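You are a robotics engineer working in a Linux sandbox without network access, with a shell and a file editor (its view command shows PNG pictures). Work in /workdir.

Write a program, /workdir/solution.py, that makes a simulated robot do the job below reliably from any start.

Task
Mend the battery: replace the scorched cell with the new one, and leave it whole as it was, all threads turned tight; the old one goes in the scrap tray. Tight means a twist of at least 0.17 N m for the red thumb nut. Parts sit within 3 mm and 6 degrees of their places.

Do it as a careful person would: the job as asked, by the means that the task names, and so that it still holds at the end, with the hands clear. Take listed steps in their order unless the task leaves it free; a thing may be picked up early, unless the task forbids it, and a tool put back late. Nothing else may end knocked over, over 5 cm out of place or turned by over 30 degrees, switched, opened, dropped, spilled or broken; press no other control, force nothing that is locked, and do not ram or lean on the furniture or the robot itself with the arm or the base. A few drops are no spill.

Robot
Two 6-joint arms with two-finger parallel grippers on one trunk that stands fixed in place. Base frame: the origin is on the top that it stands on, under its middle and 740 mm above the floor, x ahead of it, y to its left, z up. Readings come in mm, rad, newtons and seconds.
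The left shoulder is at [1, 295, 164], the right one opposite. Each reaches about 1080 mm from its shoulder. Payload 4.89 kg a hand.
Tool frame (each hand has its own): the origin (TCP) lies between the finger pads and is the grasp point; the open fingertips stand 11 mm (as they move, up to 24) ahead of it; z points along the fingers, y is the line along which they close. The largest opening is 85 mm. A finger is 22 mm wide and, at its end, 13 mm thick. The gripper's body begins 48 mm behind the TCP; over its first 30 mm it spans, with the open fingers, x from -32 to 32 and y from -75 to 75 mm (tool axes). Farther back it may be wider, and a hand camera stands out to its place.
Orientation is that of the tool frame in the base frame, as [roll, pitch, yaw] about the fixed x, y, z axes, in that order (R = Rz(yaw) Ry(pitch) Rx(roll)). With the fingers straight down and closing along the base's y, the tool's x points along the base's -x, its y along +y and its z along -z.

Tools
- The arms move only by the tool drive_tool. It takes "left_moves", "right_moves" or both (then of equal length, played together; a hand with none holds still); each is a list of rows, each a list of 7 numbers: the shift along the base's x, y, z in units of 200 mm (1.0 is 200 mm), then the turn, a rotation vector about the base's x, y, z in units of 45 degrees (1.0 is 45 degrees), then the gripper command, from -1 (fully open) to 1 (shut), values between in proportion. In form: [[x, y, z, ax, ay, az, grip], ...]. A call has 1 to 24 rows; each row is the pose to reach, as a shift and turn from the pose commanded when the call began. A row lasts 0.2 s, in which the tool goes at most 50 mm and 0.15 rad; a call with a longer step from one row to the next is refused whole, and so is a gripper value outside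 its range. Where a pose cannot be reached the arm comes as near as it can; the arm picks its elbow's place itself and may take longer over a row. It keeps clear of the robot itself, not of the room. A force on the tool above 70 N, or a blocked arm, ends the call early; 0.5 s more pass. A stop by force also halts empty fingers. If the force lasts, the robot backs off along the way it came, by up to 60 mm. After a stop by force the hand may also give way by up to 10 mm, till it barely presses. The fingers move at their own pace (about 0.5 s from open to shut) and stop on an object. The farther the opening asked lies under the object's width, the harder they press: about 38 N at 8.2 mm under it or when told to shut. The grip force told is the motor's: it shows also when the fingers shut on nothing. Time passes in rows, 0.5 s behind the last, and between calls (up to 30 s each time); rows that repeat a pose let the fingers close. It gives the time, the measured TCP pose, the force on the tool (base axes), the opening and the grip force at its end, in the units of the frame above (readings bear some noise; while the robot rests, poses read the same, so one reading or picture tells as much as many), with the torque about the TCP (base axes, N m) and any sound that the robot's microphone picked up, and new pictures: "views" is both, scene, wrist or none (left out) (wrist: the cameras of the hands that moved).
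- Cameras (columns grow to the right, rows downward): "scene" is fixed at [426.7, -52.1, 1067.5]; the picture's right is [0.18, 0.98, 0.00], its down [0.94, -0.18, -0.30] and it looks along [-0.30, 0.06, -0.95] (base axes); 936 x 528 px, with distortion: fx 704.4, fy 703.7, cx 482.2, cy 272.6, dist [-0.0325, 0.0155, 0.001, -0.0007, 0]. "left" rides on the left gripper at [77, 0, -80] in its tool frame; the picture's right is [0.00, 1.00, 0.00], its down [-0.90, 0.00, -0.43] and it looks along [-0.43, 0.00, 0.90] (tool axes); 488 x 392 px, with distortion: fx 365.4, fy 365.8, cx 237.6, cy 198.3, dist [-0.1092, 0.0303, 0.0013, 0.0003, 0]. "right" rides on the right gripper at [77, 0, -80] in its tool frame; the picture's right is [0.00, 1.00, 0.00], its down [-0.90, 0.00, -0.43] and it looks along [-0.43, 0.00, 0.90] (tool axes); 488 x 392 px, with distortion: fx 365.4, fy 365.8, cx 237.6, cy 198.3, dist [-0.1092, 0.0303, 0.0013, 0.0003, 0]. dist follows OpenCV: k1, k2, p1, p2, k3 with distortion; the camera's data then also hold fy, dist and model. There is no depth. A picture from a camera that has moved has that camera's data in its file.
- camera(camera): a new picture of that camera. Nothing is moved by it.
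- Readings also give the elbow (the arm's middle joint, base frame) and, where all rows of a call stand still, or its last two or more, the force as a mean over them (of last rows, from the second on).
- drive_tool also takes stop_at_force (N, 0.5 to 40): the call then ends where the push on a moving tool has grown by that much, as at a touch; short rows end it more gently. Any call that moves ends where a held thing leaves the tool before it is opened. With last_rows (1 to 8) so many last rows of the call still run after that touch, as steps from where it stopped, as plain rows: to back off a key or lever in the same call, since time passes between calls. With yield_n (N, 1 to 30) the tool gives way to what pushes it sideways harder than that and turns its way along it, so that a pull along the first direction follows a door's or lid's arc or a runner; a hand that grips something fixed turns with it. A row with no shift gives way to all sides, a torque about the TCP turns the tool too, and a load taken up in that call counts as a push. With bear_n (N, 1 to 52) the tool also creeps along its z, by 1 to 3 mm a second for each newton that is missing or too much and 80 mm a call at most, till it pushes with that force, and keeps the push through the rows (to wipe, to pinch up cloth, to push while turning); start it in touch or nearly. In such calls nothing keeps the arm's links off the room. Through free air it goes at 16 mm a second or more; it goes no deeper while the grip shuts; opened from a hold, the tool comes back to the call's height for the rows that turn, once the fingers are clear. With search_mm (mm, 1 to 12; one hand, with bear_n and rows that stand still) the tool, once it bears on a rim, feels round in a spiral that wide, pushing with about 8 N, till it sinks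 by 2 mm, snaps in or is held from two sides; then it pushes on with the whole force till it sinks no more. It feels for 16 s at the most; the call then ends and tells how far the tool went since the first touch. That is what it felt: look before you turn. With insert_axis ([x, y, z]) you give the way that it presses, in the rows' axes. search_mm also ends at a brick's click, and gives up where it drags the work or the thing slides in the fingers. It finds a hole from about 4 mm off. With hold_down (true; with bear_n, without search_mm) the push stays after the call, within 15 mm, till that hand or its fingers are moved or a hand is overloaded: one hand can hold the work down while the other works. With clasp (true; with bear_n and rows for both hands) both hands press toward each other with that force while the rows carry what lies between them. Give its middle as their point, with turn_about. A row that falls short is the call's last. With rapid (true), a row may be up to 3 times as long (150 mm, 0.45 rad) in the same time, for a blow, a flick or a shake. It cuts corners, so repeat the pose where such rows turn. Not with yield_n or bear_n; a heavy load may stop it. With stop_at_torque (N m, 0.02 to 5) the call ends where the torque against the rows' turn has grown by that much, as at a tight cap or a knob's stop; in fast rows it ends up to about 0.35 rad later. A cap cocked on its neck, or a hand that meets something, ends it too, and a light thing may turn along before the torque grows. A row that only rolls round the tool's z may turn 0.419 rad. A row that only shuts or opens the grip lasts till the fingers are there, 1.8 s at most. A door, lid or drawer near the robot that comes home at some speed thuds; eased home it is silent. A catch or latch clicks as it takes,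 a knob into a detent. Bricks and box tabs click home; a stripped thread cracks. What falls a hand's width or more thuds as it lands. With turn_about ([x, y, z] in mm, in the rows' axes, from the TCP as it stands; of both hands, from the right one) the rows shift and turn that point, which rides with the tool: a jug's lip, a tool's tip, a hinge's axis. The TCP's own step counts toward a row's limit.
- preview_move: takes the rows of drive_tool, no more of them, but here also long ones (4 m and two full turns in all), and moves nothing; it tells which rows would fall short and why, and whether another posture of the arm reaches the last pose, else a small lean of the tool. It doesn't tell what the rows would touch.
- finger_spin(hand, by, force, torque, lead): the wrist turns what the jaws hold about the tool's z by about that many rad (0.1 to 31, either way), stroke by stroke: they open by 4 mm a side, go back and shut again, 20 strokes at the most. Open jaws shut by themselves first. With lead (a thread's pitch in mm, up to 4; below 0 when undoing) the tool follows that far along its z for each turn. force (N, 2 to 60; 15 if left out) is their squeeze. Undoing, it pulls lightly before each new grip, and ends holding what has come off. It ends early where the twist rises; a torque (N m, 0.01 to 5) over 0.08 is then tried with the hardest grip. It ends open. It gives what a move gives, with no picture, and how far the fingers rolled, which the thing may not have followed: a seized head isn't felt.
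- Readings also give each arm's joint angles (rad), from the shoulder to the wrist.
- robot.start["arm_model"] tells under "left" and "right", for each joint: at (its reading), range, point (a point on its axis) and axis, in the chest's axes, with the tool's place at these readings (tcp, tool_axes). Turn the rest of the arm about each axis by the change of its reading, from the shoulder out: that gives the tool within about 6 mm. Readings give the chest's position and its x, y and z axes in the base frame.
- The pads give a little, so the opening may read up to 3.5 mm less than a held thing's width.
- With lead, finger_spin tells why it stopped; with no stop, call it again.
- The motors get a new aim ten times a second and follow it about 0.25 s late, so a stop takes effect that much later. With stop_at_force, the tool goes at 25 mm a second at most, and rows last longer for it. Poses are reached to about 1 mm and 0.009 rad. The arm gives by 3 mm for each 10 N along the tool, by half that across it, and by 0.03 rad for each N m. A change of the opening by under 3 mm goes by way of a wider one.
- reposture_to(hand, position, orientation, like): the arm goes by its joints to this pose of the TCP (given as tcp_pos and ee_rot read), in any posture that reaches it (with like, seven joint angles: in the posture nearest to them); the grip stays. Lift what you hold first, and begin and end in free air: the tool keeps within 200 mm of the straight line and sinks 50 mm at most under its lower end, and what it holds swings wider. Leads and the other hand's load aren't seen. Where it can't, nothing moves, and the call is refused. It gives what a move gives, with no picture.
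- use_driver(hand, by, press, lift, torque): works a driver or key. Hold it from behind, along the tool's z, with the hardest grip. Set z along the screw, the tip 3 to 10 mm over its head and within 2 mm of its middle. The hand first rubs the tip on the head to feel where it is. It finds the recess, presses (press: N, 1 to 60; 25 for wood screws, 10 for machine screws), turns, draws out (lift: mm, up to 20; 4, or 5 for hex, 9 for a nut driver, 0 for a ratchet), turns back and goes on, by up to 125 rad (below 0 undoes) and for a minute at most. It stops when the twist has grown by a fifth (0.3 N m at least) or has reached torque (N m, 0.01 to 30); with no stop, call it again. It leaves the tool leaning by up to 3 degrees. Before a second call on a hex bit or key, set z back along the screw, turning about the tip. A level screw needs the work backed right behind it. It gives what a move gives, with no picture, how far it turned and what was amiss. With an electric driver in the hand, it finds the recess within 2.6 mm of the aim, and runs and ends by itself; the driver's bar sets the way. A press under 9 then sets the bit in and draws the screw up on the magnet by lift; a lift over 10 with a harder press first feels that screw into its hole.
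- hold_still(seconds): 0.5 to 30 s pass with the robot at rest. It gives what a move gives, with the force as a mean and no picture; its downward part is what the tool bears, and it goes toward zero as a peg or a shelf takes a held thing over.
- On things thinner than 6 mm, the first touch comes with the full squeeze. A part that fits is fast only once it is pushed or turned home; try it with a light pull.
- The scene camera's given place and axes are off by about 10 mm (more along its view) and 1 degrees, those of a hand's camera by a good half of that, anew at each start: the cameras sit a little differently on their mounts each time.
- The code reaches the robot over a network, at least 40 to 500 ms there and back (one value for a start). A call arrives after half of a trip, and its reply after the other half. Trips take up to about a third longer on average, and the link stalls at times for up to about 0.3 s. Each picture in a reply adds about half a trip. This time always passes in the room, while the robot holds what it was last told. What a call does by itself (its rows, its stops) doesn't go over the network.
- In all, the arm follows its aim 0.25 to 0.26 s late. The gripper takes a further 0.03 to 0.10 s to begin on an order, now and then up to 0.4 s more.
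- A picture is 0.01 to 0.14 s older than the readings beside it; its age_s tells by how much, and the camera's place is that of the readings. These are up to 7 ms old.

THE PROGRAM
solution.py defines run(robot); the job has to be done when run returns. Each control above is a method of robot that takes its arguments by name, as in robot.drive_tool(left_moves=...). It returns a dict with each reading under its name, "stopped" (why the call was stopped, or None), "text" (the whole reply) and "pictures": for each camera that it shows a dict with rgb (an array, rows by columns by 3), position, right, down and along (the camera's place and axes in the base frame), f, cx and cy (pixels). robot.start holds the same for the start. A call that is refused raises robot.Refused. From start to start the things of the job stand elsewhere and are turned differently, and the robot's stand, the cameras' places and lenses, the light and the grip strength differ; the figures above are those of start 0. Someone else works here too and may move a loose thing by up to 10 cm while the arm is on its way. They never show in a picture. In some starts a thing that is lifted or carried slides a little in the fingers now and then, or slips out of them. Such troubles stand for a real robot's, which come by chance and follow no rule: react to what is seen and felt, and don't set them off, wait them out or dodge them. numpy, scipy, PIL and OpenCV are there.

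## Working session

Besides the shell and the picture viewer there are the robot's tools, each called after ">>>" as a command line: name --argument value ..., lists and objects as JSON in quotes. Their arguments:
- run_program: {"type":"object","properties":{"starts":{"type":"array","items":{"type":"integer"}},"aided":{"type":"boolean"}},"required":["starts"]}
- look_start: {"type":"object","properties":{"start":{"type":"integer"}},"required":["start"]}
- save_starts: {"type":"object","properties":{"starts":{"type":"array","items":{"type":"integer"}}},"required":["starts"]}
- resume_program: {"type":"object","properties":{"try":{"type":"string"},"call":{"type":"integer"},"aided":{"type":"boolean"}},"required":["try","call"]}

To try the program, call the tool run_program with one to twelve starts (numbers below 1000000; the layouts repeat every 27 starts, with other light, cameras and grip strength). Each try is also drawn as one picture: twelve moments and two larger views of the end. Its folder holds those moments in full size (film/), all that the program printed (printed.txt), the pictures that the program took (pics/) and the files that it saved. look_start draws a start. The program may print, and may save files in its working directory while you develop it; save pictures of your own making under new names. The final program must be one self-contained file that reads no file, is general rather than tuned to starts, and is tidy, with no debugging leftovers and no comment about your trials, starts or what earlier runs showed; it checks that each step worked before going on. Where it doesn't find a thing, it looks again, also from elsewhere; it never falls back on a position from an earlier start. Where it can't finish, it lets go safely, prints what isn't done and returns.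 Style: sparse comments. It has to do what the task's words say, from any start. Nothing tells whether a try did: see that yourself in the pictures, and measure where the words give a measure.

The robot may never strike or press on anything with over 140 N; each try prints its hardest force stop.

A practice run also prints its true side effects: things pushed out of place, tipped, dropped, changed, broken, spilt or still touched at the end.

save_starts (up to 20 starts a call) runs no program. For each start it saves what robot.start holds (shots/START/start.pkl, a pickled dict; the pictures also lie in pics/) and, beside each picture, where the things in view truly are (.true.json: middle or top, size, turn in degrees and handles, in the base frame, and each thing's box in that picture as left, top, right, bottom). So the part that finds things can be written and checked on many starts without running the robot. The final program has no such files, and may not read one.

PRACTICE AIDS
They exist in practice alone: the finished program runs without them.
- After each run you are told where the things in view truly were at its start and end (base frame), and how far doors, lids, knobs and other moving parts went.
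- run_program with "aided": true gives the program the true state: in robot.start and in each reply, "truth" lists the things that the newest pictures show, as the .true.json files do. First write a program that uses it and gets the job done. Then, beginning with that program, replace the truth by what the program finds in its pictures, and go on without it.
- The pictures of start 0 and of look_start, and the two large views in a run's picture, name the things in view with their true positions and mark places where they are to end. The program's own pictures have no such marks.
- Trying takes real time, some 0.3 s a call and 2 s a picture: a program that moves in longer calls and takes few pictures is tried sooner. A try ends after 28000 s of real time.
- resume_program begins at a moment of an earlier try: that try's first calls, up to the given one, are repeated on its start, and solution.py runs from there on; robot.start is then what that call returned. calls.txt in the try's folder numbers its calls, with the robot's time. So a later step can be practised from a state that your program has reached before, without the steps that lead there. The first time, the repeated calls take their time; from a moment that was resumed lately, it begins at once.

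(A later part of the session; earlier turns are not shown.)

```bash
cd /workdir && cat src/b_vision.py src/c_scene.py
```

```text
class Solid:
    """A prism with rounded upright edges, placed by its middle; full rounding makes a cylinder."""

    def __init__(self, size, corner, pose):
        self.size, self.corner, self.pose = size, corner, pose
        arc = np.array([heading(a)[:2] for a in np.linspace(0, 90, 9 if corner else 1)])
        quarter = size[:2] / 2 - corner + corner * arc
        rim = np.vstack([quarter * s for s in itertools.product((1, -1), repeat=2)])
        self.shape = np.vstack([np.c_[rim, np.full(len(rim), z / 2)] for z in (size[2], -size[2])])

    def at(self, pose):
        moved = copy.copy(self)
        moved.pose = pose * self.pose
        return moved

    @property
    def corners(self):
        return self.pose.to_world(self.shape)

    def distance(self, points):
        q = np.abs(self.pose.to_local(points)) - self.size / 2 + self.corner * FLAT
        flat = np.linalg.norm(np.maximum(q[:, :2], 0), axis=1) + np.minimum(q[:, :2].max(1), 0) - self.corner
        return np.where((flat > 0) & (q[:, 2] > 0), np.hypot(flat, q[:, 2]), np.maximum(flat, q[:, 2]))

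    def surface(self, spacing):
        axes = [np.linspace(-s / 2, s / 2, int(s / spacing) + 2) for s in self.size]
        grid = self.pose.to_world(list(itertools.product(*axes)))
        return np.vstack([grid[np.abs(self.distance(grid)) < 0.1], self.corners])


def block(x, y, z, corner=0.0):
    """The solid that spans the given (from, to) ranges."""
    spans = np.array([x, y, z], float)
    return Solid(np.abs(spans[:, 1] - spans[:, 0]), corner, Pose(spans.mean(1)))


def rod(diameter, z, x=0.0, y=0.0):
    r = diameter / 2
    return block((x - r, x + r), (y - r, y + r), z, r)


def placed(solids, pose):
    return [solid.at(pose) for solid in solids]


def corners(solids):
    return np.vstack([solid.corners for solid in solids])


def fingers(gap):
    tip, inner = tip_reach(gap), gap / 2
    return [part for s in (1, -1) for part in (
        block((-11, 11), (s * inner, s * (inner + 13)), (tip - 38, tip)),
        block((-19.5, 19.5), (s * inner, s * min(inner + 30, 75)), (-50, tip - 38)))]


# Hue from and to, least saturation, least and greatest brightness.
COLOURS = {"red": (-25, 5, 0.42, 0.10, 2.0), "orange": (7, 30, 0.50, 0.22, 2.0),
           "green": (105, 172, 0.24, 0.08, 2.0), "blue": (188, 215, 0.33, 0.15, 2.0),
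           "brown": (6, 34, 0.33, 0.05, 0.42)}


class Eye:
    """The hand camera's colour cast and its place in the tool frame, at first as given."""

    def __init__(self, picture, tool):
        pixels = picture["rgb"].reshape(-1, 3).astype(float)
        top = pixels.max(1)
        grey = np.median(pixels[(top > 50) & (pixels.min(1) > 0.6 * top)], axis=0)
        self.gains = grey.mean() / grey / 255
        axes = np.array([picture[name] for name in ("right", "down", "along")]).T
        self.mount = tool.inv() * Pose(picture["position"], Rot.from_matrix(axes))


class View:
    """One undistorted picture of the hand camera."""

    def __init__(self, eye, picture, tool, gap):
        self.eye, self.tool = eye, tool
        self.focal = np.array([picture["f"], picture.get("fy", picture["f"])])
        self.centre = np.array([picture["cx"], picture["cy"]])
        lens = np.vstack([np.c_[np.diag(self.focal), self.centre], [0, 0, 1]])
        dist = np.array(picture.get("dist", np.zeros(5)), float)
        rgb = cv2.undistort((picture["rgb"] * eye.gains).astype(np.float32), lens, dist)
        hsv = cv2.cvtColor(cv2.GaussianBlur(rgb, (0, 0), 0.7), cv2.COLOR_RGB2HSV)
        hue, self.saturation, self.value = cv2.split(hsv)
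        # Gloss pales red and orange and lowers their hue alike; this takes that out.
        self.hue = (hue + 60) % 360 - 60 - 20 * (self.saturation - 0.5)
        frame = cv2.undistort(np.ones(hue.shape, np.uint8), lens, dist)
        self.open = cv2.erode(frame, np.ones((5, 5)), borderValue=0) > 0
        self.open &= ~self.cover(placed(fingers(gap), tool), grow=4)

    @property
    def camera(self):
        return self.tool * self.eye.mount

    def project(self, points):
        local = self.camera.to_local(points)
        return local[:, :2] / np.maximum(local[:, 2:], 5.0) * self.focal + self.centre

    def on_level(self, pixels, z):
        """Where the rays through these pixels meet the height z."""
        camera = self.camera
        rays = camera.r.apply(np.c_[(pixels - self.centre) / self.focal, np.ones(len(pixels))])
        return camera.p + rays * (z - camera.p[2]) / np.minimum(rays[:, 2:], -0.05)

    def pixels_per_mm(self, point):
        return self.focal[0] / np.linalg.norm(point - self.camera.p)

    def in_front(self, solid):
        """The corners of that part of the solid which lies in front of the camera."""
        points = solid.corners
        depth = self.camera.to_local(points)[:, 2] - 10
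        i, j = np.nonzero((depth[:, None] > 0) & (depth < 0))
        cuts = points[i] + (points[j] - points[i]) * (depth[i] / (depth[i] - depth[j]))[:, None]
        return np.vstack([points[depth > 0], cuts])

    def cover(self, solids, grow=0):
        canvas = np.zeros(self.hue.shape, np.uint8)
        for points in map(self.in_front, solids):
            if len(points):
                hull = cv2.convexHull(np.round(self.project(points) * 8).astype(np.int32))
                cv2.fillConvexPoly(canvas, hull, 1, shift=3)
        return cv2.dilate(canvas, disc(grow)) > 0

    def seen_share(self, solids, visible):
        """How much of the solids' outline lies in the visible part of the picture."""
        outline = cv2.convexHull(self.project(corners(solids)).astype(np.float32))
        return visible[self.cover(solids)].sum() / cv2.contourArea(outline)

    def mask(self, colour):
        first, last, saturation, dim, bright = COLOURS[colour]
        return ((self.hue > first) & (self.hue < last) & (self.saturation > saturation)
                & (self.value > dim) & (self.value < bright) & self.open)

    def share(self, colour, solids):
        """How much of the solids' visible outline the colour fills."""
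        area = self.cover(solids) & self.open
        return (self.mask(colour) & area).sum() / max(area.sum(), 1)

    def brightness(self, solid, without=()):
        area = self.cover([solid]) & ~self.cover(without)
        return (self.value[area].sum() + 0.01) / max(area.sum(), 1)

    def bare(self, points):
        """Which of these points on the table show nothing but the table."""
        value = cv2.medianBlur(self.value, 5)
        grey = (cv2.medianBlur(self.saturation, 5) < 0.2) & self.open
        grey &= np.abs(value / np.median(value[self.open]) - 1) < 0.5
        u, v = np.round(self.project(points)).astype(int).T
        return grey[np.clip(v, 0, grey.shape[0] - 1), np.clip(u, 0, grey.shape[1] - 1)]

    def patches(self, colour, bridge=0.0, hidden=()):
        """The patches of a colour, joined over gaps of up to `bridge` pixels."""
        visible = self.open & ~self.cover(hidden, grow=3)
        mask = cv2.morphologyEx((self.mask(colour) & visible).astype(np.uint8), cv2.MORPH_OPEN, disc(1))
        count, labels = cv2.connectedComponents(cv2.dilate(mask, disc(bridge / 2)))
        regions = [(labels == i) & (mask > 0) for i in range(1, count)]
        found = [Patch(self, region, visible) for region in regions if region.sum() >= 60]
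        return [patch for patch in found if len(patch.edge) >= 12]


def disc(radius):
    return cv2.getStructuringElement(cv2.MORPH_ELLIPSE, (2 * int(radius) + 1,) * 2)


def outside(points, cloud):
    """Signed distance of the points from the convex hull of the cloud."""
    hull = cloud[cv2.convexHull(cloud.astype(np.float32), returnPoints=False)[:, 0]].astype(float)
    side = np.roll(hull, -1, axis=0) - hull
    normal = side[:, ::-1] * [1, -1] / np.maximum(np.linalg.norm(side, axis=1, keepdims=True), 1e-9)
    return (points @ normal.T - (hull * normal).sum(1)).max(1)


class Patch:
    """A region of one colour in a view, with those points of its outer edge that nothing hides."""

    def __init__(self, view, region, visible):
        self.view, self.visible = view, visible
        contours = cv2.findContours(region.astype(np.uint8), cv2.RETR_EXTERNAL, cv2.CHAIN_APPROX_NONE)[0]
        edge = np.vstack(contours)[:, 0]
        self.hull = cv2.convexHull(edge)[:, 0]
        self.region = (cv2.fillConvexPoly(np.zeros(region.shape, np.uint8), self.hull, 1) > 0) & visible
        free = cv2.erode(visible.astype(np.uint8), disc(2))[edge[:, 1], edge[:, 0]] > 0
        edge = edge[free & (outside(edge, self.hull) > -2.0)]
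        self.edge = edge[::len(edge) // 150 + 1]

    def misfit(self, cloud):
        return outside(self.edge, self.view.project(cloud)) + 0.5

    def overlap(self, solids):
        model = self.view.cover(solids) & self.visible
        return (model & self.region).sum() / max((model | self.region).sum(), 1)


def nudged(pose, change, axes=Rot.identity()):
    """The pose shifted by change[:3] and turned by change[3:], along and about the axes."""
    return Pose(pose.p + axes.apply(change[:3]), Rot.from_rotvec(axes.apply(np.radians(change[3:]))) * pose.r)


def solve(misfits, slack):
    """The changes that bring the misfits to zero, each held back by its slack."""
    slack = np.array(slack, float)
    free = slack > 0

    def spread(x):
        change = np.zeros(len(slack))
        change[free] = x
        return change

    return spread(least_squares(lambda x: np.append(misfits(spread(x)), x / slack[free]), np.zeros(free.sum()),
                                loss="soft_l1", max_nfev=30, ftol=1e-4, xtol=1e-4).x)


def fit(solids, pose, patches, slack, axes=Rot.identity()):
    """Move the solids from `pose` till their outline meets the patches. Gives the pose and its error."""
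    cloud = corners(solids)

    def misfits(change):
        moved = nudged(pose, change, axes).to_world(cloud)
        return np.concatenate([patch.misfit(moved) for patch in patches])

    best = nudged(pose, solve(misfits, slack), axes)
    return best, max(np.abs(p.misfit(best.to_world(cloud))).mean() / p.view.pixels_per_mm(best.p) for p in patches)


# The pack in its own frame: the origin is on the table under its middle, x points to its front.
PLATE = block((-75, 75), (-100, 100), (0, 6))
HOLDER = block((-50, 50), (-74, 74), (6, 28))
LID_SEAT = Pose([0, 0, 80.5])
NUT_SEATS = [Pose([0, y, 95]) for y in (-40, 40)]
CELL_SEATS = [Pose([x, y, 44.5]) for x in (24, -24) for y in (-48, -24, 0, 24, 48)]
STUDS = [rod(d, z, y=seat.p[1]) for seat in NUT_SEATS for d, z in ((10, (28, 77)), (6, (77, 101)))]
LID_LABEL = block((22, 34), (-45, 45), (3, 3.5))
CELL, CELL_SPACE = rod(18, (-32.5, 32.5)), rod(22, (-20, 34))
CELL_TOP, CELL_RING, CELL_BAND = rod(18, (24, 32.5)), rod(13, (32, 32.5)), rod(18, (17, 25))
TRUNK = [rod(44, (0, 900)), rod(92, (0, 60)), block((-30, 55), (-26, 26), (60, 116))]
SIDE_WALL_NORMAL, SIDE_WALL_DISTANCE = heading(64.6), 697.0
HUB = np.array([230.0, -20.0, 0.0])
ON_SIDE = tip_over(90, 0)
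NUT_TILT = 47.5
GRID = 5.0


class Thing:
    """A loose part. `lies` are the ways it can rest, with its long side along x."""

    def __init__(self, name, colour, solids, lies, width=0.0, body=None):
        self.name, self.colour, self.solids, self.lies, self.width = name, colour, solids, lies, width
        self.body = body or solids
        self.round = solids[0].size[0] == 2 * solids[0].corner
        self.pose = None

    def rest_height(self, r):
        return -r.apply(corners(self.solids))[:, 2].min()

    @property
    def upright(self):
        return self.pose.axis(2)[2] > 0.98

    def slack(self, pose, height):
        spins = not (self.round and abs(pose.axis(2)[2]) > 0.99)
        return [30, 30, height, 0, 0, 30 * spins]


def make_nut():
    lies = [Rot.identity(), *(about_z(side) * tip_over(tilt, 0) for side in (90, -90) for tilt in (NUT_TILT, 90))]
    return Thing("nut", "red", [rod(24, (-5, 5)), rod(13, (-11, -5))], lies, 24.5)


def make_cell(name, colour):
    return Thing(name, colour, [CELL], [Rot.identity(), ON_SIDE], 18)


def make_lid():
    solids = [block((-42, 42), (-66, 66), (-3.5, 3.5), 4.5), block((-7, 7), (-15, 15), (3.5, 23.5))]
    return Thing("lid", "orange", solids, [about_z(90)], 14)


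def make_tray():
    dish = [block((-50, 50), (-65, 65), (11, 15), 12), block((-42, 42), (-57, 57), (-15, 11), 12)]
    walls = [wall for s in (1, -1) for wall in (block((s * 42, s * 50), (-65, 65), (-15, 15)),
                                                block((-50, 50), (s * 57, s * 65), (-15, 15)))]
    return Thing("scrap tray", "red", dish, [about_z(90)], body=[block((-50, 50), (-65, 65), (-15, -11)), *walls])


def make_stand():
    foot = block((-28, 28), (-28, 28), (0, 5))
    return Thing("stand", "blue", [foot], [Rot.identity()], body=[foot, rod(40, (5, 22))])


@functools.lru_cache
def hand_points(gap):
    camera = block((-16, 16), (-18, 18), (-30, 3)).at(Pose([77, 0, -80], tip_over(25.5, 180)))
    body = [block((-32, 32), (-45, 45), (-150, -48)), block((-15, 15), (-79, 79), (-105, -38)),
            block((-57, 75), (-22, 22), (-126, -82)), camera, rod(90, (-240, -150))]
    return np.vstack([part.surface(3) for part in fingers(gap)[::2]] + [part.surface(6) for part in fingers(gap)[1::2]]
                     + [part.surface(12) for part in body])


def arm_points(tool, base):
    """Points along the right arm from the wrist to the elbow, or None if it cannot fold or stretch so far."""
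    centre = tool.p - 242 * tool.axis(2)
    radius = np.linalg.norm((centre - base) * FLAT)
    if radius < 200:
        return None
    ahead = heading(bearing(centre - base) - np.degrees(np.arcsin(133 / radius)))
    side, shoulder = np.cross(UP, ahead), base + 164 * UP
    bend = centre - 100 * unit(np.cross(tool.axis(2), side))
    reach = bend - 133 * side - shoulder
    length = np.linalg.norm(reach)
    if not 120 < length < 815:
        return None
    rise = np.arctan2(reach[2], reach @ ahead) + np.arccos((425 ** 2 + length ** 2 - 392 ** 2) / (2 * 425 * length))
    elbow = shoulder + 425 * (ahead * np.cos(rise) + UP * np.sin(rise))
    joints = [centre, bend, shoulder + reach, elbow]
    return np.vstack([np.linspace(a, b, 6) for a, b in zip(joints, joints[1:])])


class Scene:
    """What is known of the table, and how things are found in views."""

    def __init__(self):
        self.pack = None
        self.nuts = [make_nut(), make_nut()]
        self.lid, self.tray, self.stand = make_lid(), make_tray(), make_stand()
        self.old, self.new = make_cell("scorched cell", "brown"), make_cell("new cell", "green")
        self.things = [*self.nuts, self.lid, self.tray, self.stand, self.old, self.new]
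        self.sound_seats = CELL_SEATS
        self.plus_up = True
        self.kept_for_lid = []
        x, y = np.meshgrid(np.arange(0, 480, GRID), np.arange(-400, 400, GRID), indexing="ij")
        self.grid = np.dstack([x, y, 0 * x])
        self.bare = np.zeros(x.shape, bool)

    def others(self, thing):
        return [other for other in self.things if other is not thing and other.pose]

    def obstacles(self, but=None):
        solids = TRUNK + [solid for other in self.others(but) for solid in placed(other.body, other.pose)]
        if self.pack:
            solids += placed([PLATE, HOLDER, *STUDS, *(CELL.at(seat) for seat in self.sound_seats)], self.pack)
        return solids

    def over_pack(self, point, margin=0.0):
        return HOLDER.distance([self.pack.to_local(point) * FLAT + 10 * UP])[0] < margin

    def over_stud(self, point):
        return any(np.linalg.norm((self.pack.to_local(point) - seat.p) * FLAT) < 3.5 for seat in NUT_SEATS)

    def floor_under(self, thing, point):
        plumb = np.linspace(point, point * FLAT, 400)
        inside = np.any([solid.distance(plumb) < 0 for solid in self.obstacles(thing) if solid.size[0] > 15], axis=0)
        return plumb[inside, 2].max(initial=0.0)

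    def note_bare(self, view):
        self.bare |= view.bare(self.grid.reshape(-1, 3)).reshape(self.bare.shape)

    @property
    def table_edge(self):
        return np.percentile(self.grid[self.bare][:, 0], 99)

    def ways_out(self, thing):
        """Level shifts that meet nothing and leave the thing with more room, the best first."""
        points = thing.pose.to_world(thing.solids[0].surface(6))
        walls = [solid for solid in self.obstacles(thing) if solid.corners[:, 2].max() > points[:, 2].min() + 3]

        def room(shift):
            return min(solid.distance(points + shift).min() for solid in walls)

        least = min(room(0), 1) - 0.7
        shifts = [heading(angle) * length for angle in range(0, 360, 15) for length in (20, 40)]
        shifts = [shift for shift in shifts if all(room(shift * f) > least for f in (0.1, 0.25, 0.5, 0.75, 1))
                  and (shift[0] < 0 or thing.pose.p[0] + shift[0] < self.table_edge - 40)]
        return sorted(shifts, key=lambda shift: 0.2 * np.linalg.norm(thing.pose.p + shift - HUB) - min(room(shift), 25))

    def free_spots(self, thing, r, near, bases):
        """Roomy places on the bare table for the thing turned by r, as (cost, pose), the best first."""
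        free = self.bare.astype(np.uint8)
        origin = self.grid[0, 0, :2]
        for solid in self.obstacles(thing) + ([] if thing is self.lid else self.kept_for_lid):
            outline = np.round((solid.corners[:, :2] - origin)[:, ::-1] / GRID).astype(np.int32)
            cv2.fillConvexPoly(free, cv2.convexHull(outline), 0)
        room = cv2.distanceTransform(np.pad(free, 20), cv2.DIST_L2, 5) * GRID
        footprint = np.unique(np.round(r.apply(thing.solids[0].surface(15))[:, :2] / GRID).astype(int), axis=0)
        i, j = np.nonzero(free)
        margin = room[i[:, None] + 20 + footprint[:, 0], j[:, None] + 20 + footprint[:, 1]].min(1)
        spots = self.grid[i, j] + UP * thing.rest_height(r)
        good = (margin >= 10) & (np.linalg.norm(spots * FLAT, axis=1) > 160) & (spots[:, 1] < 170)
        for base, distance in bases:
            good &= np.linalg.norm((spots - base) * FLAT, axis=1) > distance
        cost = np.linalg.norm((spots - near) * FLAT, axis=1) - 8 * np.minimum(margin, 30 if thing is self.new else 20)
        if thing.round:
            cost += 3 * np.maximum(spots[:, 0] + 110 - self.table_edge, 0)
        chosen = []
        for k in sorted(np.flatnonzero(good), key=cost.__getitem__):
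            if len(chosen) < 14 and all(np.linalg.norm(spots[k] - pose.p) > 30 for _, pose in chosen):
                chosen.append((cost[k], Pose(spots[k], r)))
        return chosen

    def patches(self, thing, view, held=None):
        hidden = [solid for other in self.others(thing) if other.colour == thing.colour or other is held
                  for solid in placed(other.solids, other.pose)]
        if thing.pose:
            top = corners(placed(thing.solids, thing.pose))[:, 2].max()
            hidden += [solid for solid in self.obstacles(thing) if solid.corners[:, 2].max() > top + 10]
        if self.bare.any():
            hidden.append(block((self.table_edge - 4, 3000), (-3000, 3000), (-1, 0)))
        if self.pack and thing is self.new:
            hidden += [CELL_SPACE.at(self.pack * seat) for seat in self.sound_seats]
        if self.pack and thing is self.stand:
            hidden.append(HOLDER.at(self.pack))
        near = thing.pose.p if thing.pose else view.camera.p * FLAT + 50 * UP
        return view.patches(thing.colour, 11 * view.pixels_per_mm(near) * (thing in (self.old, self.new)), hidden)

    def guesses(self, thing, patch):
        for floor, r in itertools.product((0, 28, 80) if self.pack else (77,), thing.lies):
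            z = floor + thing.rest_height(r)
            outline = patch.view.on_level(patch.hull, z)[:, :2].astype(np.float32)
            middle, size, angle = cv2.minAreaRect(outline)
            pose = Pose([*middle, z], about_z(angle + 90 * (size[1] > size[0])) * r)
            if not floor or not self.pack or self.over_pack(pose.p, 10):
                yield pose
        if thing.pose:
            yield thing.pose

    def in_work_area(self, point):
        return -110 < point[0] < 480 and abs(point[1] - (self.pack.p[1] if self.pack else 0)) < 430

    def sight(self, thing, view, held=None, least=0.6):
        """The best (overlap, pose, patch) of the thing in the view, or None."""
        found = []
        for patch in self.patches(thing, view, held):
            for guess in self.guesses(thing, patch):
                if self.in_work_area(guess.p) and patch.overlap(placed(thing.solids, guess)) > 0.3:
                    pose, _ = fit(thing.solids, guess, [patch], thing.slack(guess, 0))
                    solids = placed(thing.solids, pose)
                    seen = view.seen_share(solids, patch.visible)
                    if seen > 0.35 and self.in_work_area(pose.p):
                        found.append((patch.overlap(solids) - 0.2 * max(1 - seen, 0), pose, patch))
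        return max((item for item in found if item[0] > least), key=lambda item: item[0], default=None)

    def locate(self, thing, sightings):
        """Fit the thing to sightings from several places. Tells whether they agree."""
        patches = [patch for _, _, patch in sightings]
        starts = [Pose(pose.p) if thing in self.nuts else pose for _, pose, _ in sightings]
        pose, error = min((fit(thing.solids, pose, patches, thing.slack(pose, 30)) for pose in starts),
                          key=lambda item: item[1])
        if thing in self.nuts and not self.over_stud(pose.p):
            pose, error = self.nut_at_rest(thing, pose, patches)
        askew, askew_error = fit(thing.solids, pose, patches, [30] * 6)
        if askew_error < 0.6 * error - 0.1:
            pose, error = askew, askew_error
        if error > 1.8 or min(patch.overlap(placed(thing.solids, pose)) for patch in patches) < 0.65:
            return False
        thing.pose = pose
        self.tell_ends(thing, [patch.view for patch in patches])
        sunk = self.floor_under(thing, pose.p) + thing.rest_height(thing.pose.r) - thing.pose.p[2]
        if abs(sunk) < 2.5:
            thing.pose, _ = fit(thing.solids, thing.pose.shifted(UP * sunk), patches, thing.slack(pose, 0))
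        return True

    def nut_at_rest(self, nut, rough, patches):
        """The resting pose that suits both the outline and the dark bore best, and its error."""
        def bore_contrast(view, pose):
            facing = pose.axis(2) @ unit(view.camera.p - pose.p)
            bore, margin, face = (rod(d, (5, 5) if facing > 0 else (-11, -11)).at(pose) for d in (4, 7, 12))
            return view.brightness(bore) / view.brightness(face, [margin]) if abs(facing) > 0.4 else 0.7

        floor = rough.p * FLAT + UP * self.floor_under(nut, rough.p)
        lies = [Rot.identity(), FLIP, *(tip_over(tilt, side) for tilt in (NUT_TILT, 90) for side in range(0, 360, 60))]
        starts = [Pose(floor + UP * nut.rest_height(r), r) for r in lies]
        fits = [fit(nut.solids, pose, patches, nut.slack(pose, 0)) for pose in starts]
        return min(fits, key=lambda item: item[1] + np.mean(
            [np.clip(bore_contrast(patch.view, item[0]), 0.4, 1) for patch in patches]))

    def refit(self, thing, view, slack, axes=Rot.identity(), held=None):
        """The thing's pose in the view if it is about where it is thought to be, else None."""
        solids = placed(thing.solids, thing.pose)
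        patch = max(self.patches(thing, view, held), key=lambda patch: patch.overlap(solids), default=None)
        if patch and patch.overlap(solids) > 0.2:
            pose, _ = fit(thing.solids, thing.pose, [patch], slack, axes)
            if patch.overlap(placed(thing.solids, pose)) > 0.6:
                return pose
        return None

    def tell_ends(self, thing, views):
        """Settle what the outline leaves open: the lid's front and a cell's poles."""
        def share(colour, part, pose):
            return np.mean([view.share(colour, [part.at(pose)]) for view in views])

        pose = thing.pose
        if thing is self.lid:
            thing.pose = min(pose, pose * Pose(r=about_z(180)), key=lambda p: share("orange", LID_LABEL, p))
        elif thing is self.new:
            low, high = sorted([pose, pose * Pose(r=FLIP)], key=lambda p: p.axis(2)[2])
            if high.axis(2)[2] > 0.85:
                plus = high if share("red", CELL_RING, high) > 0.15 else low
            else:
                plus = min(low, high, key=lambda p: share("green", CELL_BAND, p))
            thing.pose = plus if self.plus_up else plus * Pose(r=FLIP)

    def calibrate(self, eye, views):
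        """Find the closed pack and the camera's true place together."""
        parts = [(self.lid, LID_SEAT), *zip(self.nuts, NUT_SEATS)]
        pack = Pose(self.lid.pose.p * FLAT, about_z(self.lid.pose.yaw))
        for count in (1, len(parts)):
            seen, mount = [], eye.mount
            for view, (thing, seat) in itertools.product(views, parts[:count]):
                solids = placed(thing.solids, pack * seat)
                for patch in view.patches(thing.colour):
                    if patch.overlap(solids) > 0.55:
                        seen.append((patch, seat.to_world(corners(thing.solids))))
            if len(seen) < 2 * count:
                raise Trouble("the pack was not seen well")

            def misfits(change):
                eye.mount = mount * nudged(Pose(), change[:6])
                moved = nudged(pack, change[6:])
                return np.concatenate([patch.misfit(moved.to_world(cloud)) for patch, cloud in seen])

            change = solve(misfits, [8, 8, 8, 1, 1, 1, 30, 30, 0, 0, 0, 10])
            error = np.median(np.abs(misfits(change)))
            pack = nudged(pack, change[6:])
        if error > 1.5:
            raise Trouble("the views of the pack disagree")
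        self.lid.pose = pack * LID_SEAT
        self.tell_ends(self.lid, views)
        self.pack = self.lid.pose * LID_SEAT.inv()
        for thing, seat in parts:
            thing.pose = self.pack * seat

    def pick_out_scorched(self, views):
        """Find the scorched cell in the open pack, and which pole it has up. Gives its seat."""
        def share(colour, part, seat):
            return max(view.share(colour, [part.at(self.pack * seat)]) for view in views)

        seat, runner_up = sorted(CELL_SEATS, key=lambda seat: share("green", CELL_TOP, seat))[:2]
        if share("green", CELL_TOP, seat) >= 0.5 * share("green", CELL_TOP, runner_up):
            raise Trouble("no scorched cell stands out")
        self.plus_up = share("red", CELL_RING, seat) > 0.25
        self.sound_seats = [other for other in CELL_SEATS if other is not seat]
        self.old.pose = self.pack * seat
        return seat
```

```bash
cd /workdir && cat src/d_hand.py
```

```text
TRAVEL_FLOOR, LOW_FLOOR = 118.0, 55.0
LEFT_AHEAD, LEFT_OUT, LEFT_ROOM = -29.0, 39.0, 335.0
MAX_SLIDE = 20.0
REACH_MARGIN = np.array([-3.0, 0.0, -8.0])
YAWS = np.arange(-255, 1, 15)
LOOKOUTS = [Pose(p, hand_down(yaw)) for p, yaw in (
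    ((260, -150, 330), 0), ((260, 150, 330), 0), ((130, 130, 280), -20), ((70, -170, 280), -20),
    ((120, -160, 260), -100), ((220, 10, 280), -180), ((220, 170, 260), -90), ((220, -130, 260), -250))]


def way(poses, count=12):
    return [between(a, b, f) for a, b in zip(poses, poses[1:]) for f in np.linspace(0, 1, count)]


def keep_tips_over(tool, gap, level):
    lowest = tool.to_world(corners(fingers(gap)[::2]))[:, 2].min()
    return tool.shifted(UP * max(level + 1.8 - lowest, 0))


def tool_poses(targets, hold, gap):
    """Where the tool has to be for the thing that it holds to be at the targets."""
    return (keep_tips_over(target * hold.inv(), gap, 0) for target in targets)


class Hand:
    """The right hand: it looks for things, picks them up and puts them down."""

    def __init__(self, robot):
        self.arm, self.left = Arm(robot, "right"), Arm(robot, "left")
        self.left_side = None
        self.keep_off = [(self.arm.base, 312), (self.left.base, LEFT_ROOM + 12)]
        self.scene = Scene()
        self.eye = self.held = self.hold = self.source = self.doubted = None

    def park_left(self, side):
        if side != self.left_side:
            self.left.turn_aside(side)
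            self.left_side = side

    def shift_left(self):
        self.travel([Pose(HUB + 250 * UP, hand_down(-90))])
        self.park_left(LEFT_OUT if self.left_side == LEFT_AHEAD else LEFT_AHEAD)

    def look(self):
        picture = self.arm.call("camera", camera="right")["pictures"]["right"]
        self.eye = self.eye or Eye(picture, self.arm.pose)
        if self.held:
            self.held.pose = self.arm.pose * self.hold
        return View(self.eye, picture, self.arm.pose, self.arm.gap)

    def elbow_room(self, tool):
        arm = arm_points(tool, self.arm.base)
        if arm is None:
            return -1.0
        anchor = self.scene.pack or self.scene.lid.pose or Pose(HUB)
        return (arm[-1] - anchor.p) @ SIDE_WALL_NORMAL + SIDE_WALL_DISTANCE - 72

    def clearance(self, tool, gap, obstacles):
        if self.elbow_room(tool) < 0:
            return -1.0
        arm = arm_points(tool, self.arm.base)
        points = tool.to_world(hand_points(gap))
        low = points[points[:, 2] < max(135, points[:, 2].min() + 1)]
        room = [points[:, 2].min(), points[:, 0].min() + 110, arm[:, 2].min() - 75]
        for solid in obstacles:
            near, girth = (points, 28) if solid in TRUNK else (low, 70)
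            room += [solid.distance(near).min(), solid.distance(arm).min() - girth]
        return min(room)

    def outline(self):
        """Points of the hand and of what it holds, in the tool frame."""
        load = [self.hold.to_world(corners(self.held.solids))] if self.held else []
        return np.vstack([hand_points(20)[::5], *load])

    def route_ends(self, goal, floor):
        """The present pose and the goal, raised till the hand and its load stay over the floor."""
        start, points = self.arm.pose, self.outline()
        hang = max(-between(start, goal, f).r.apply(points)[:, 2].min() for f in np.linspace(0, 1, 5))
        return [pose.raised_to(floor + hang) for pose in (start, goal)]

    def route(self, goal):
        """Poses that lead up, round the trunk and over the goal, or None."""
        ends, points = self.route_ends(goal, TRAVEL_FLOOR), self.outline()
        in_front = [pose.shifted([max(190 - pose.p[0], 0), 0, 0]) for pose in ends]
        at_hub = [Pose(HUB + UP * (pose.p[2] + 40), pose.r) for pose in ends]
        for via in ([], in_front, at_hub):
            poses = [ends[0], *via, ends[1]]
            room = [min(self.elbow_room(pose), TRUNK[0].distance(pose.to_world(points)).min() - 6) for pose in way(poses)]
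            if min(room) > min(room[0], 0) - 1 and self.arm.can_follow([*poses, goal, goal.shifted(REACH_MARGIN)]):
                return poses
        return None

    def low_route(self, goal):
        """Poses that carry the held thing low, past the tall things and not over them, or None."""
        ends, obstacles = self.route_ends(goal, LOW_FLOOR), self.scene.obstacles(self.held)
        if ends[0].p[2] < self.arm.pose.p[2] + 10 or ends[1].p[2] < goal.p[2] + 35:
            return None
        outside_pack = [end.shifted(45 * unit((end.p - self.scene.pack.p) * FLAT))
                        for end in ends if self.scene.over_pack(end.p)]
        poses = [ends[0], *outside_pack, ends[1]]
        load, steps = self.hold.to_world(self.held.solids[0].surface(6)), way(poses, 20)
        room = [min(self.clearance(pose, round(self.held.width), obstacles),
                    *(solid.distance(pose.to_world(load)).min() for solid in obstacles)) for pose in steps]
        wanted = [min(16, *(room[i] + 0.15 * np.linalg.norm(pose.p - steps[i].p) for i in (0, -1))) for pose in steps]
        return poses if min(np.subtract(room, wanted)) > -1 and self.arm.can_follow(poses) else None

    def choose(self, goals, gap, but=None):
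        """The first goal that is clear and within reach, with the route to it."""
        obstacles = self.scene.obstacles(but or self.held)
        clear = (goal for goal in goals
                 if all(self.clearance(goal.shifted(UP * h), gap, obstacles) > 1 for h in (0, 20, 45)))
        for goal in itertools.islice(clear, 90):
            route = self.route(goal)
            if route:
                return goal, route
        return None, []

    def travel(self, goals, gap=OPEN, but=None):
        """Go over the first goal that will do, and give it."""
        goal, route = self.choose(goals, gap, but)
        if goal and self.held:
            route = self.low_route(goal) or route
        for pose in route:
            keep = self.held or pose is route[0]
            turn = (pose.r * self.arm.pose.r.inv()).magnitude()
            if np.linalg.norm(pose.p - self.arm.pose.p) > 2 or turn > 0.03 or not (keep or gap == self.arm.gap_aim):
                self.arm.move(pose, None if keep else gap)
        return goal

    def look_out(self, lookout):
        """A view from the lookout, or from as near to it as the arm can come; or None."""
        inward = unit((HUB - lookout.p) * FLAT)
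        return self.travel([lookout.shifted(inward * aside) for aside in (0, 40, 80, 120)]) and self.look()

    def vantages(self, thing, used):
        """Poses to look at the thing from, away from the camera places used, the best first."""
        point = thing.pose.p
        height = max(point[2] + 85, 200 if thing is self.scene.tray else 145)
        poses = [Pose(point * FLAT + unit((HUB - point) * FLAT) * aside + UP * (height + 0.6 * aside), hand_down(yaw))
                 for aside in (0, 45, 90) for yaw in YAWS[1::2]]
        leaning = [hand_down(*turn) for turn in itertools.product(YAWS[1::3], (25, 45), range(-90, 136, 45))]
        poses += [Pose(point - 160 * r.apply(UP), r) for r in leaning]
        obstacles = self.scene.obstacles(thing)
        marks = thing.pose.to_world(thing.solids[0].shape[::9] * 0.7)

        def cost(pose):
            camera = pose * self.eye.mount
            rays = np.linspace(marks, camera.p, 25)[2:]
            blocked = np.any([solid.distance(rays.reshape(-1, 3)) < 1 for solid in obstacles], axis=0)
            off_axis = np.degrees(np.arccos(unit(camera.to_local(point))[2]))
            spread = min([120, *(np.linalg.norm(camera.p - p) for p in used)])
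            return (300 * blocked.reshape(rays.shape[:2]).any(0).mean() + 5 * max(off_axis - 12, 0) + pose.p[2]
                    + 400 * (1 + pose.axis(2)[2]) - 0.7 * spread + 0.25 * abs(hand_yaw(pose) - hand_yaw(self.arm.pose)))

        fresh = [pose for pose in poses if all(np.linalg.norm((pose * self.eye.mount).p - p) > 60 for p in used)]
        return sorted(fresh, key=cost)

    def measure(self, thing):
        """Look closely, from two sides, where the thing is thought to be. Tells whether it is about there."""
        sightings, used = [], []
        while len(used) < 4 and len(used) - len(sightings) < 2 and self.travel(self.vantages(thing, used)):
            view = self.look()
            used.append(view.camera.p)
            sighting = self.scene.sight(thing, view, self.held)
            if sighting:
                thing.pose = sighting[1]
                sightings.append(sighting)
                if len(sightings) > 1 and self.scene.locate(thing, sightings[-2:]):
                    return True
        return False

    def find(self, thing):
        if thing.pose and self.measure(thing):
            return
        for _ in range(2):
            for lookout in LOOKOUTS:
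                thing.pose = None
                view = self.look_out(lookout)
                sighting = view and self.scene.sight(thing, view, self.held, 0.5)
                if sighting:
                    thing.pose = sighting[1]
                    if self.measure(thing):
                        return
            self.shift_left()
        thing.pose = None
        raise Trouble(f"the {thing.name} was not found")

    def confirm(self, thing):
        """Make sure at the last moment that nobody has moved the thing since it was measured."""
        if self.doubted is not None and np.linalg.norm(self.doubted - thing.pose.p) < 3:
            return
        view = self.look()
        if view.seen_share(placed(thing.solids, thing.pose), view.open) > 0.4:
            pose = self.scene.refit(thing, view, thing.slack(thing.pose, 0), held=self.held)
            if not pose or np.linalg.norm(pose.p - thing.pose.p) > (8 if thing is self.scene.tray else 3.5):
                self.doubted = thing.pose.p
                raise Trouble(f"the {thing.name} is not where it was")

    def reach_round(self, thing, grasps, gaps, confirm=True):
        """Bring the open fingers round the thing with the first grasp that will do, and give it."""
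        for gap in gaps:
            grasp = self.travel(grasps, gap, thing)
            if grasp:
                rise = corners(placed(thing.solids, thing.pose))[:, 2].max() + 8 - grasp.to_world(hand_points(gap))[:, 2].min()
                above = grasp.shifted(UP * rise)
                self.arm.approach(above)
                self.arm.settle(above)
                if confirm:
                    self.confirm(thing)
                if not self.arm.feel_to(grasp, 4.5, 4.0):
                    self.arm.settle(grasp)
                elif self.arm.pose.p[2] > grasp.p[2] + 2.5:
                    raise Trouble(f"the fingers met something at the {thing.name}")
                return grasp
        return None

    def grip(self, thing):
        self.arm.set_gap(SHUT)
        if abs(self.arm.gap - thing.width) > 4:
            self.arm.set_gap(max(self.arm.gap, thing.width) + 8)
            raise Trouble(f"the fingers missed the {thing.name}")

    def draw_up(self, thing, hold, rise):
        """Lift the gripped thing gently; if it does not come, put it back. Tells whether it came."""
        start = self.arm.pose
        stuck = self.arm.feel(3.5, force=8.0, step=1.2) or self.arm.weight() > 2.2
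        if stuck or self.arm.feel(rise - 3.5, force=4.5, step=4.0):
            self.arm.move(start, step=2, stop_at_force=12)
            return False
        self.held, self.hold, self.source = thing, hold, thing.pose
        self.arm.hold_gap = self.arm.gap
        return True

    def pick(self, thing, grasps, gaps=None, rise=8.0, confirm=True):
        """Tells whether any of the grasps would do."""
        gaps = gaps or (thing.width + 16, thing.width + 9)
        grasp = self.reach_round(thing, grasps, gaps, confirm)
        if grasp:
            self.grip(thing)
            if not self.draw_up(thing, grasp.inv() * thing.pose, rise):
                self.arm.set_gap(gaps[-1])
                raise Trouble(f"the {thing.name} is stuck")
        return bool(grasp)

    def draw_clear(self, thing):
        """Press the shut fingertips on a thing that is hemmed in, and draw it toward more room."""
        obstacles = self.scene.obstacles(thing)
        top = corners(placed(thing.solids, thing.pose))[:, 2].max()
        turns = [hand_down(yaw) for yaw in YAWS] + [
            hand_down(yaw, lean, yaw + side) for lean in (20, 40) for yaw in YAWS[::2] for side in (0, 180)]
        presses = [keep_tips_over(Pose(thing.pose.p - tip_reach(0) * r.apply(UP), r), SHUT, top - 1.8) for r in turns]
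        presses = [press for press in presses if self.clearance(press, SHUT, obstacles) > 1]
        for shift in self.scene.ways_out(thing)[:6]:
            press = self.travel([press for press in presses if all(
                self.clearance(press.shifted(shift * f), SHUT, obstacles) > 1 for f in (0.5, 1))], SHUT, thing)
            if press:
                self.arm.approach(press.shifted(UP * 8))
                if self.arm.feel(-14):
                    self.arm.play([(self.arm.pose.shifted(shift * f), SHUT) for f in np.linspace(0, 1, 12)], bear_n=4)
                    thing.pose = thing.pose.shifted(shift)
                return

    def carry_over(self, targets, gap):
        """Bring the held thing over the first target that will do, and give the tool's pose for it."""
        goal = self.travel(tool_poses(targets, self.hold, gap), gap)
        if not goal:
            raise Trouble(f"no way to the {self.held.name}'s place")
        return goal

    def release(self, gap):
        self.held.pose = self.arm.pose * self.hold
        self.held = self.arm.hold_gap = None
        self.arm.set_gap(gap)

    def lower(self, goal, gap):
        self.arm.approach(goal.shifted(UP * (MAX_SLIDE + 4)))
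        if not self.arm.feel_to(goal.shifted(-8 * UP), step=3.0):
            raise Trouble(f"the {self.held.name} did not come to rest")
        self.release(gap)

    def places(self, thing, r, spins=range(-180, 180, 30)):
        """Poses on the bare table for the thing, turned by r and by one of the spins, the best first."""
        near = (thing.pose.p + self.scene.pack.p) / 2
        spots = [(cost + 0.6 * abs(spin), pose) for spin in spins
                 for cost, pose in self.scene.free_spots(thing, about_z(spin) * r, near, self.keep_off)]
        return [pose for _, pose in sorted(spots, key=lambda spot: spot[0])]

    def set_down(self, targets=(), gap=None):
        """Put the held thing on the first target that will do, else on any free place or back."""
        thing, gap = self.held, gap or self.held.width + 14
        anywhere = self.places(thing, nearest_rest(self.source.r))
        for choice in (targets, anywhere, [] if self.scene.over_pack(self.source.p) else [self.source]):
            goal = self.travel(tool_poses(choice, self.hold, gap), gap)
            if goal:
                return self.lower(goal, gap)
        raise Trouble(f"no way to put the {thing.name} down")

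    def standing(self, seat, yaw):
        """The pose of the held round thing upright on the seat, with the hand at this yaw."""
        now = self.arm.pose * self.hold
        return Pose(seat.p, about_z(yaw - hand_yaw(self.arm.pose)) * swing(now.axis(2), UP) * now.r)

    def insert(self, targets, depth, gap):
        """Feel the held thing down past the rim, `depth` over its seat, and let go."""
        for _ in range(3):
            goal = self.carry_over(targets, gap)
            rim = goal.shifted(UP * depth)
            self.arm.approach(rim.shifted(UP * (MAX_SLIDE + 4)))
            if not self.arm.feel_to(rim.shifted(UP * 6), step=4.0):
                self.arm.settle(rim.shifted(UP * 6))
                self.arm.feel_to(goal.shifted(-5 * UP))
            if self.arm.pose.p[2] > goal.p[2] + 2.5:
                self.arm.play([(self.arm.pose, SHUT)] * 2, bear_n=8, search_mm=5)
            if self.arm.pose.p[2] < rim.p[2] - 3:
                return self.release(gap)
            self.back_off()
        raise Trouble(f"the {self.held.name} does not go into its place")

    def back_off(self):
        """Rise out of any contact; what is held fast is let go."""
        rise = min(TRAVEL_FLOOR - self.arm.pose.to_world(self.outline())[:, 2].min(), 28)
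        if rise > 5 and self.arm.feel(rise, force=5.0, step=4.0) and self.held:
            self.release(self.held.width + 9)
            raise Trouble("the held part is caught")

    def recover(self):
        """Get the hand empty and free."""
        if self.held:
            thing, self.arm.hold_gap = self.held, None
            with contextlib.suppress(Trouble):
                self.arm.set_gap(SHUT)
            if self.arm.gap < thing.width - 8:
                self.held, thing.pose = None, Pose(self.arm.pose.p * FLAT + 80 * UP)
            else:
                self.arm.hold_gap = self.arm.gap
        self.back_off()
        if self.held:
            self.set_down(gap=OPEN)
```

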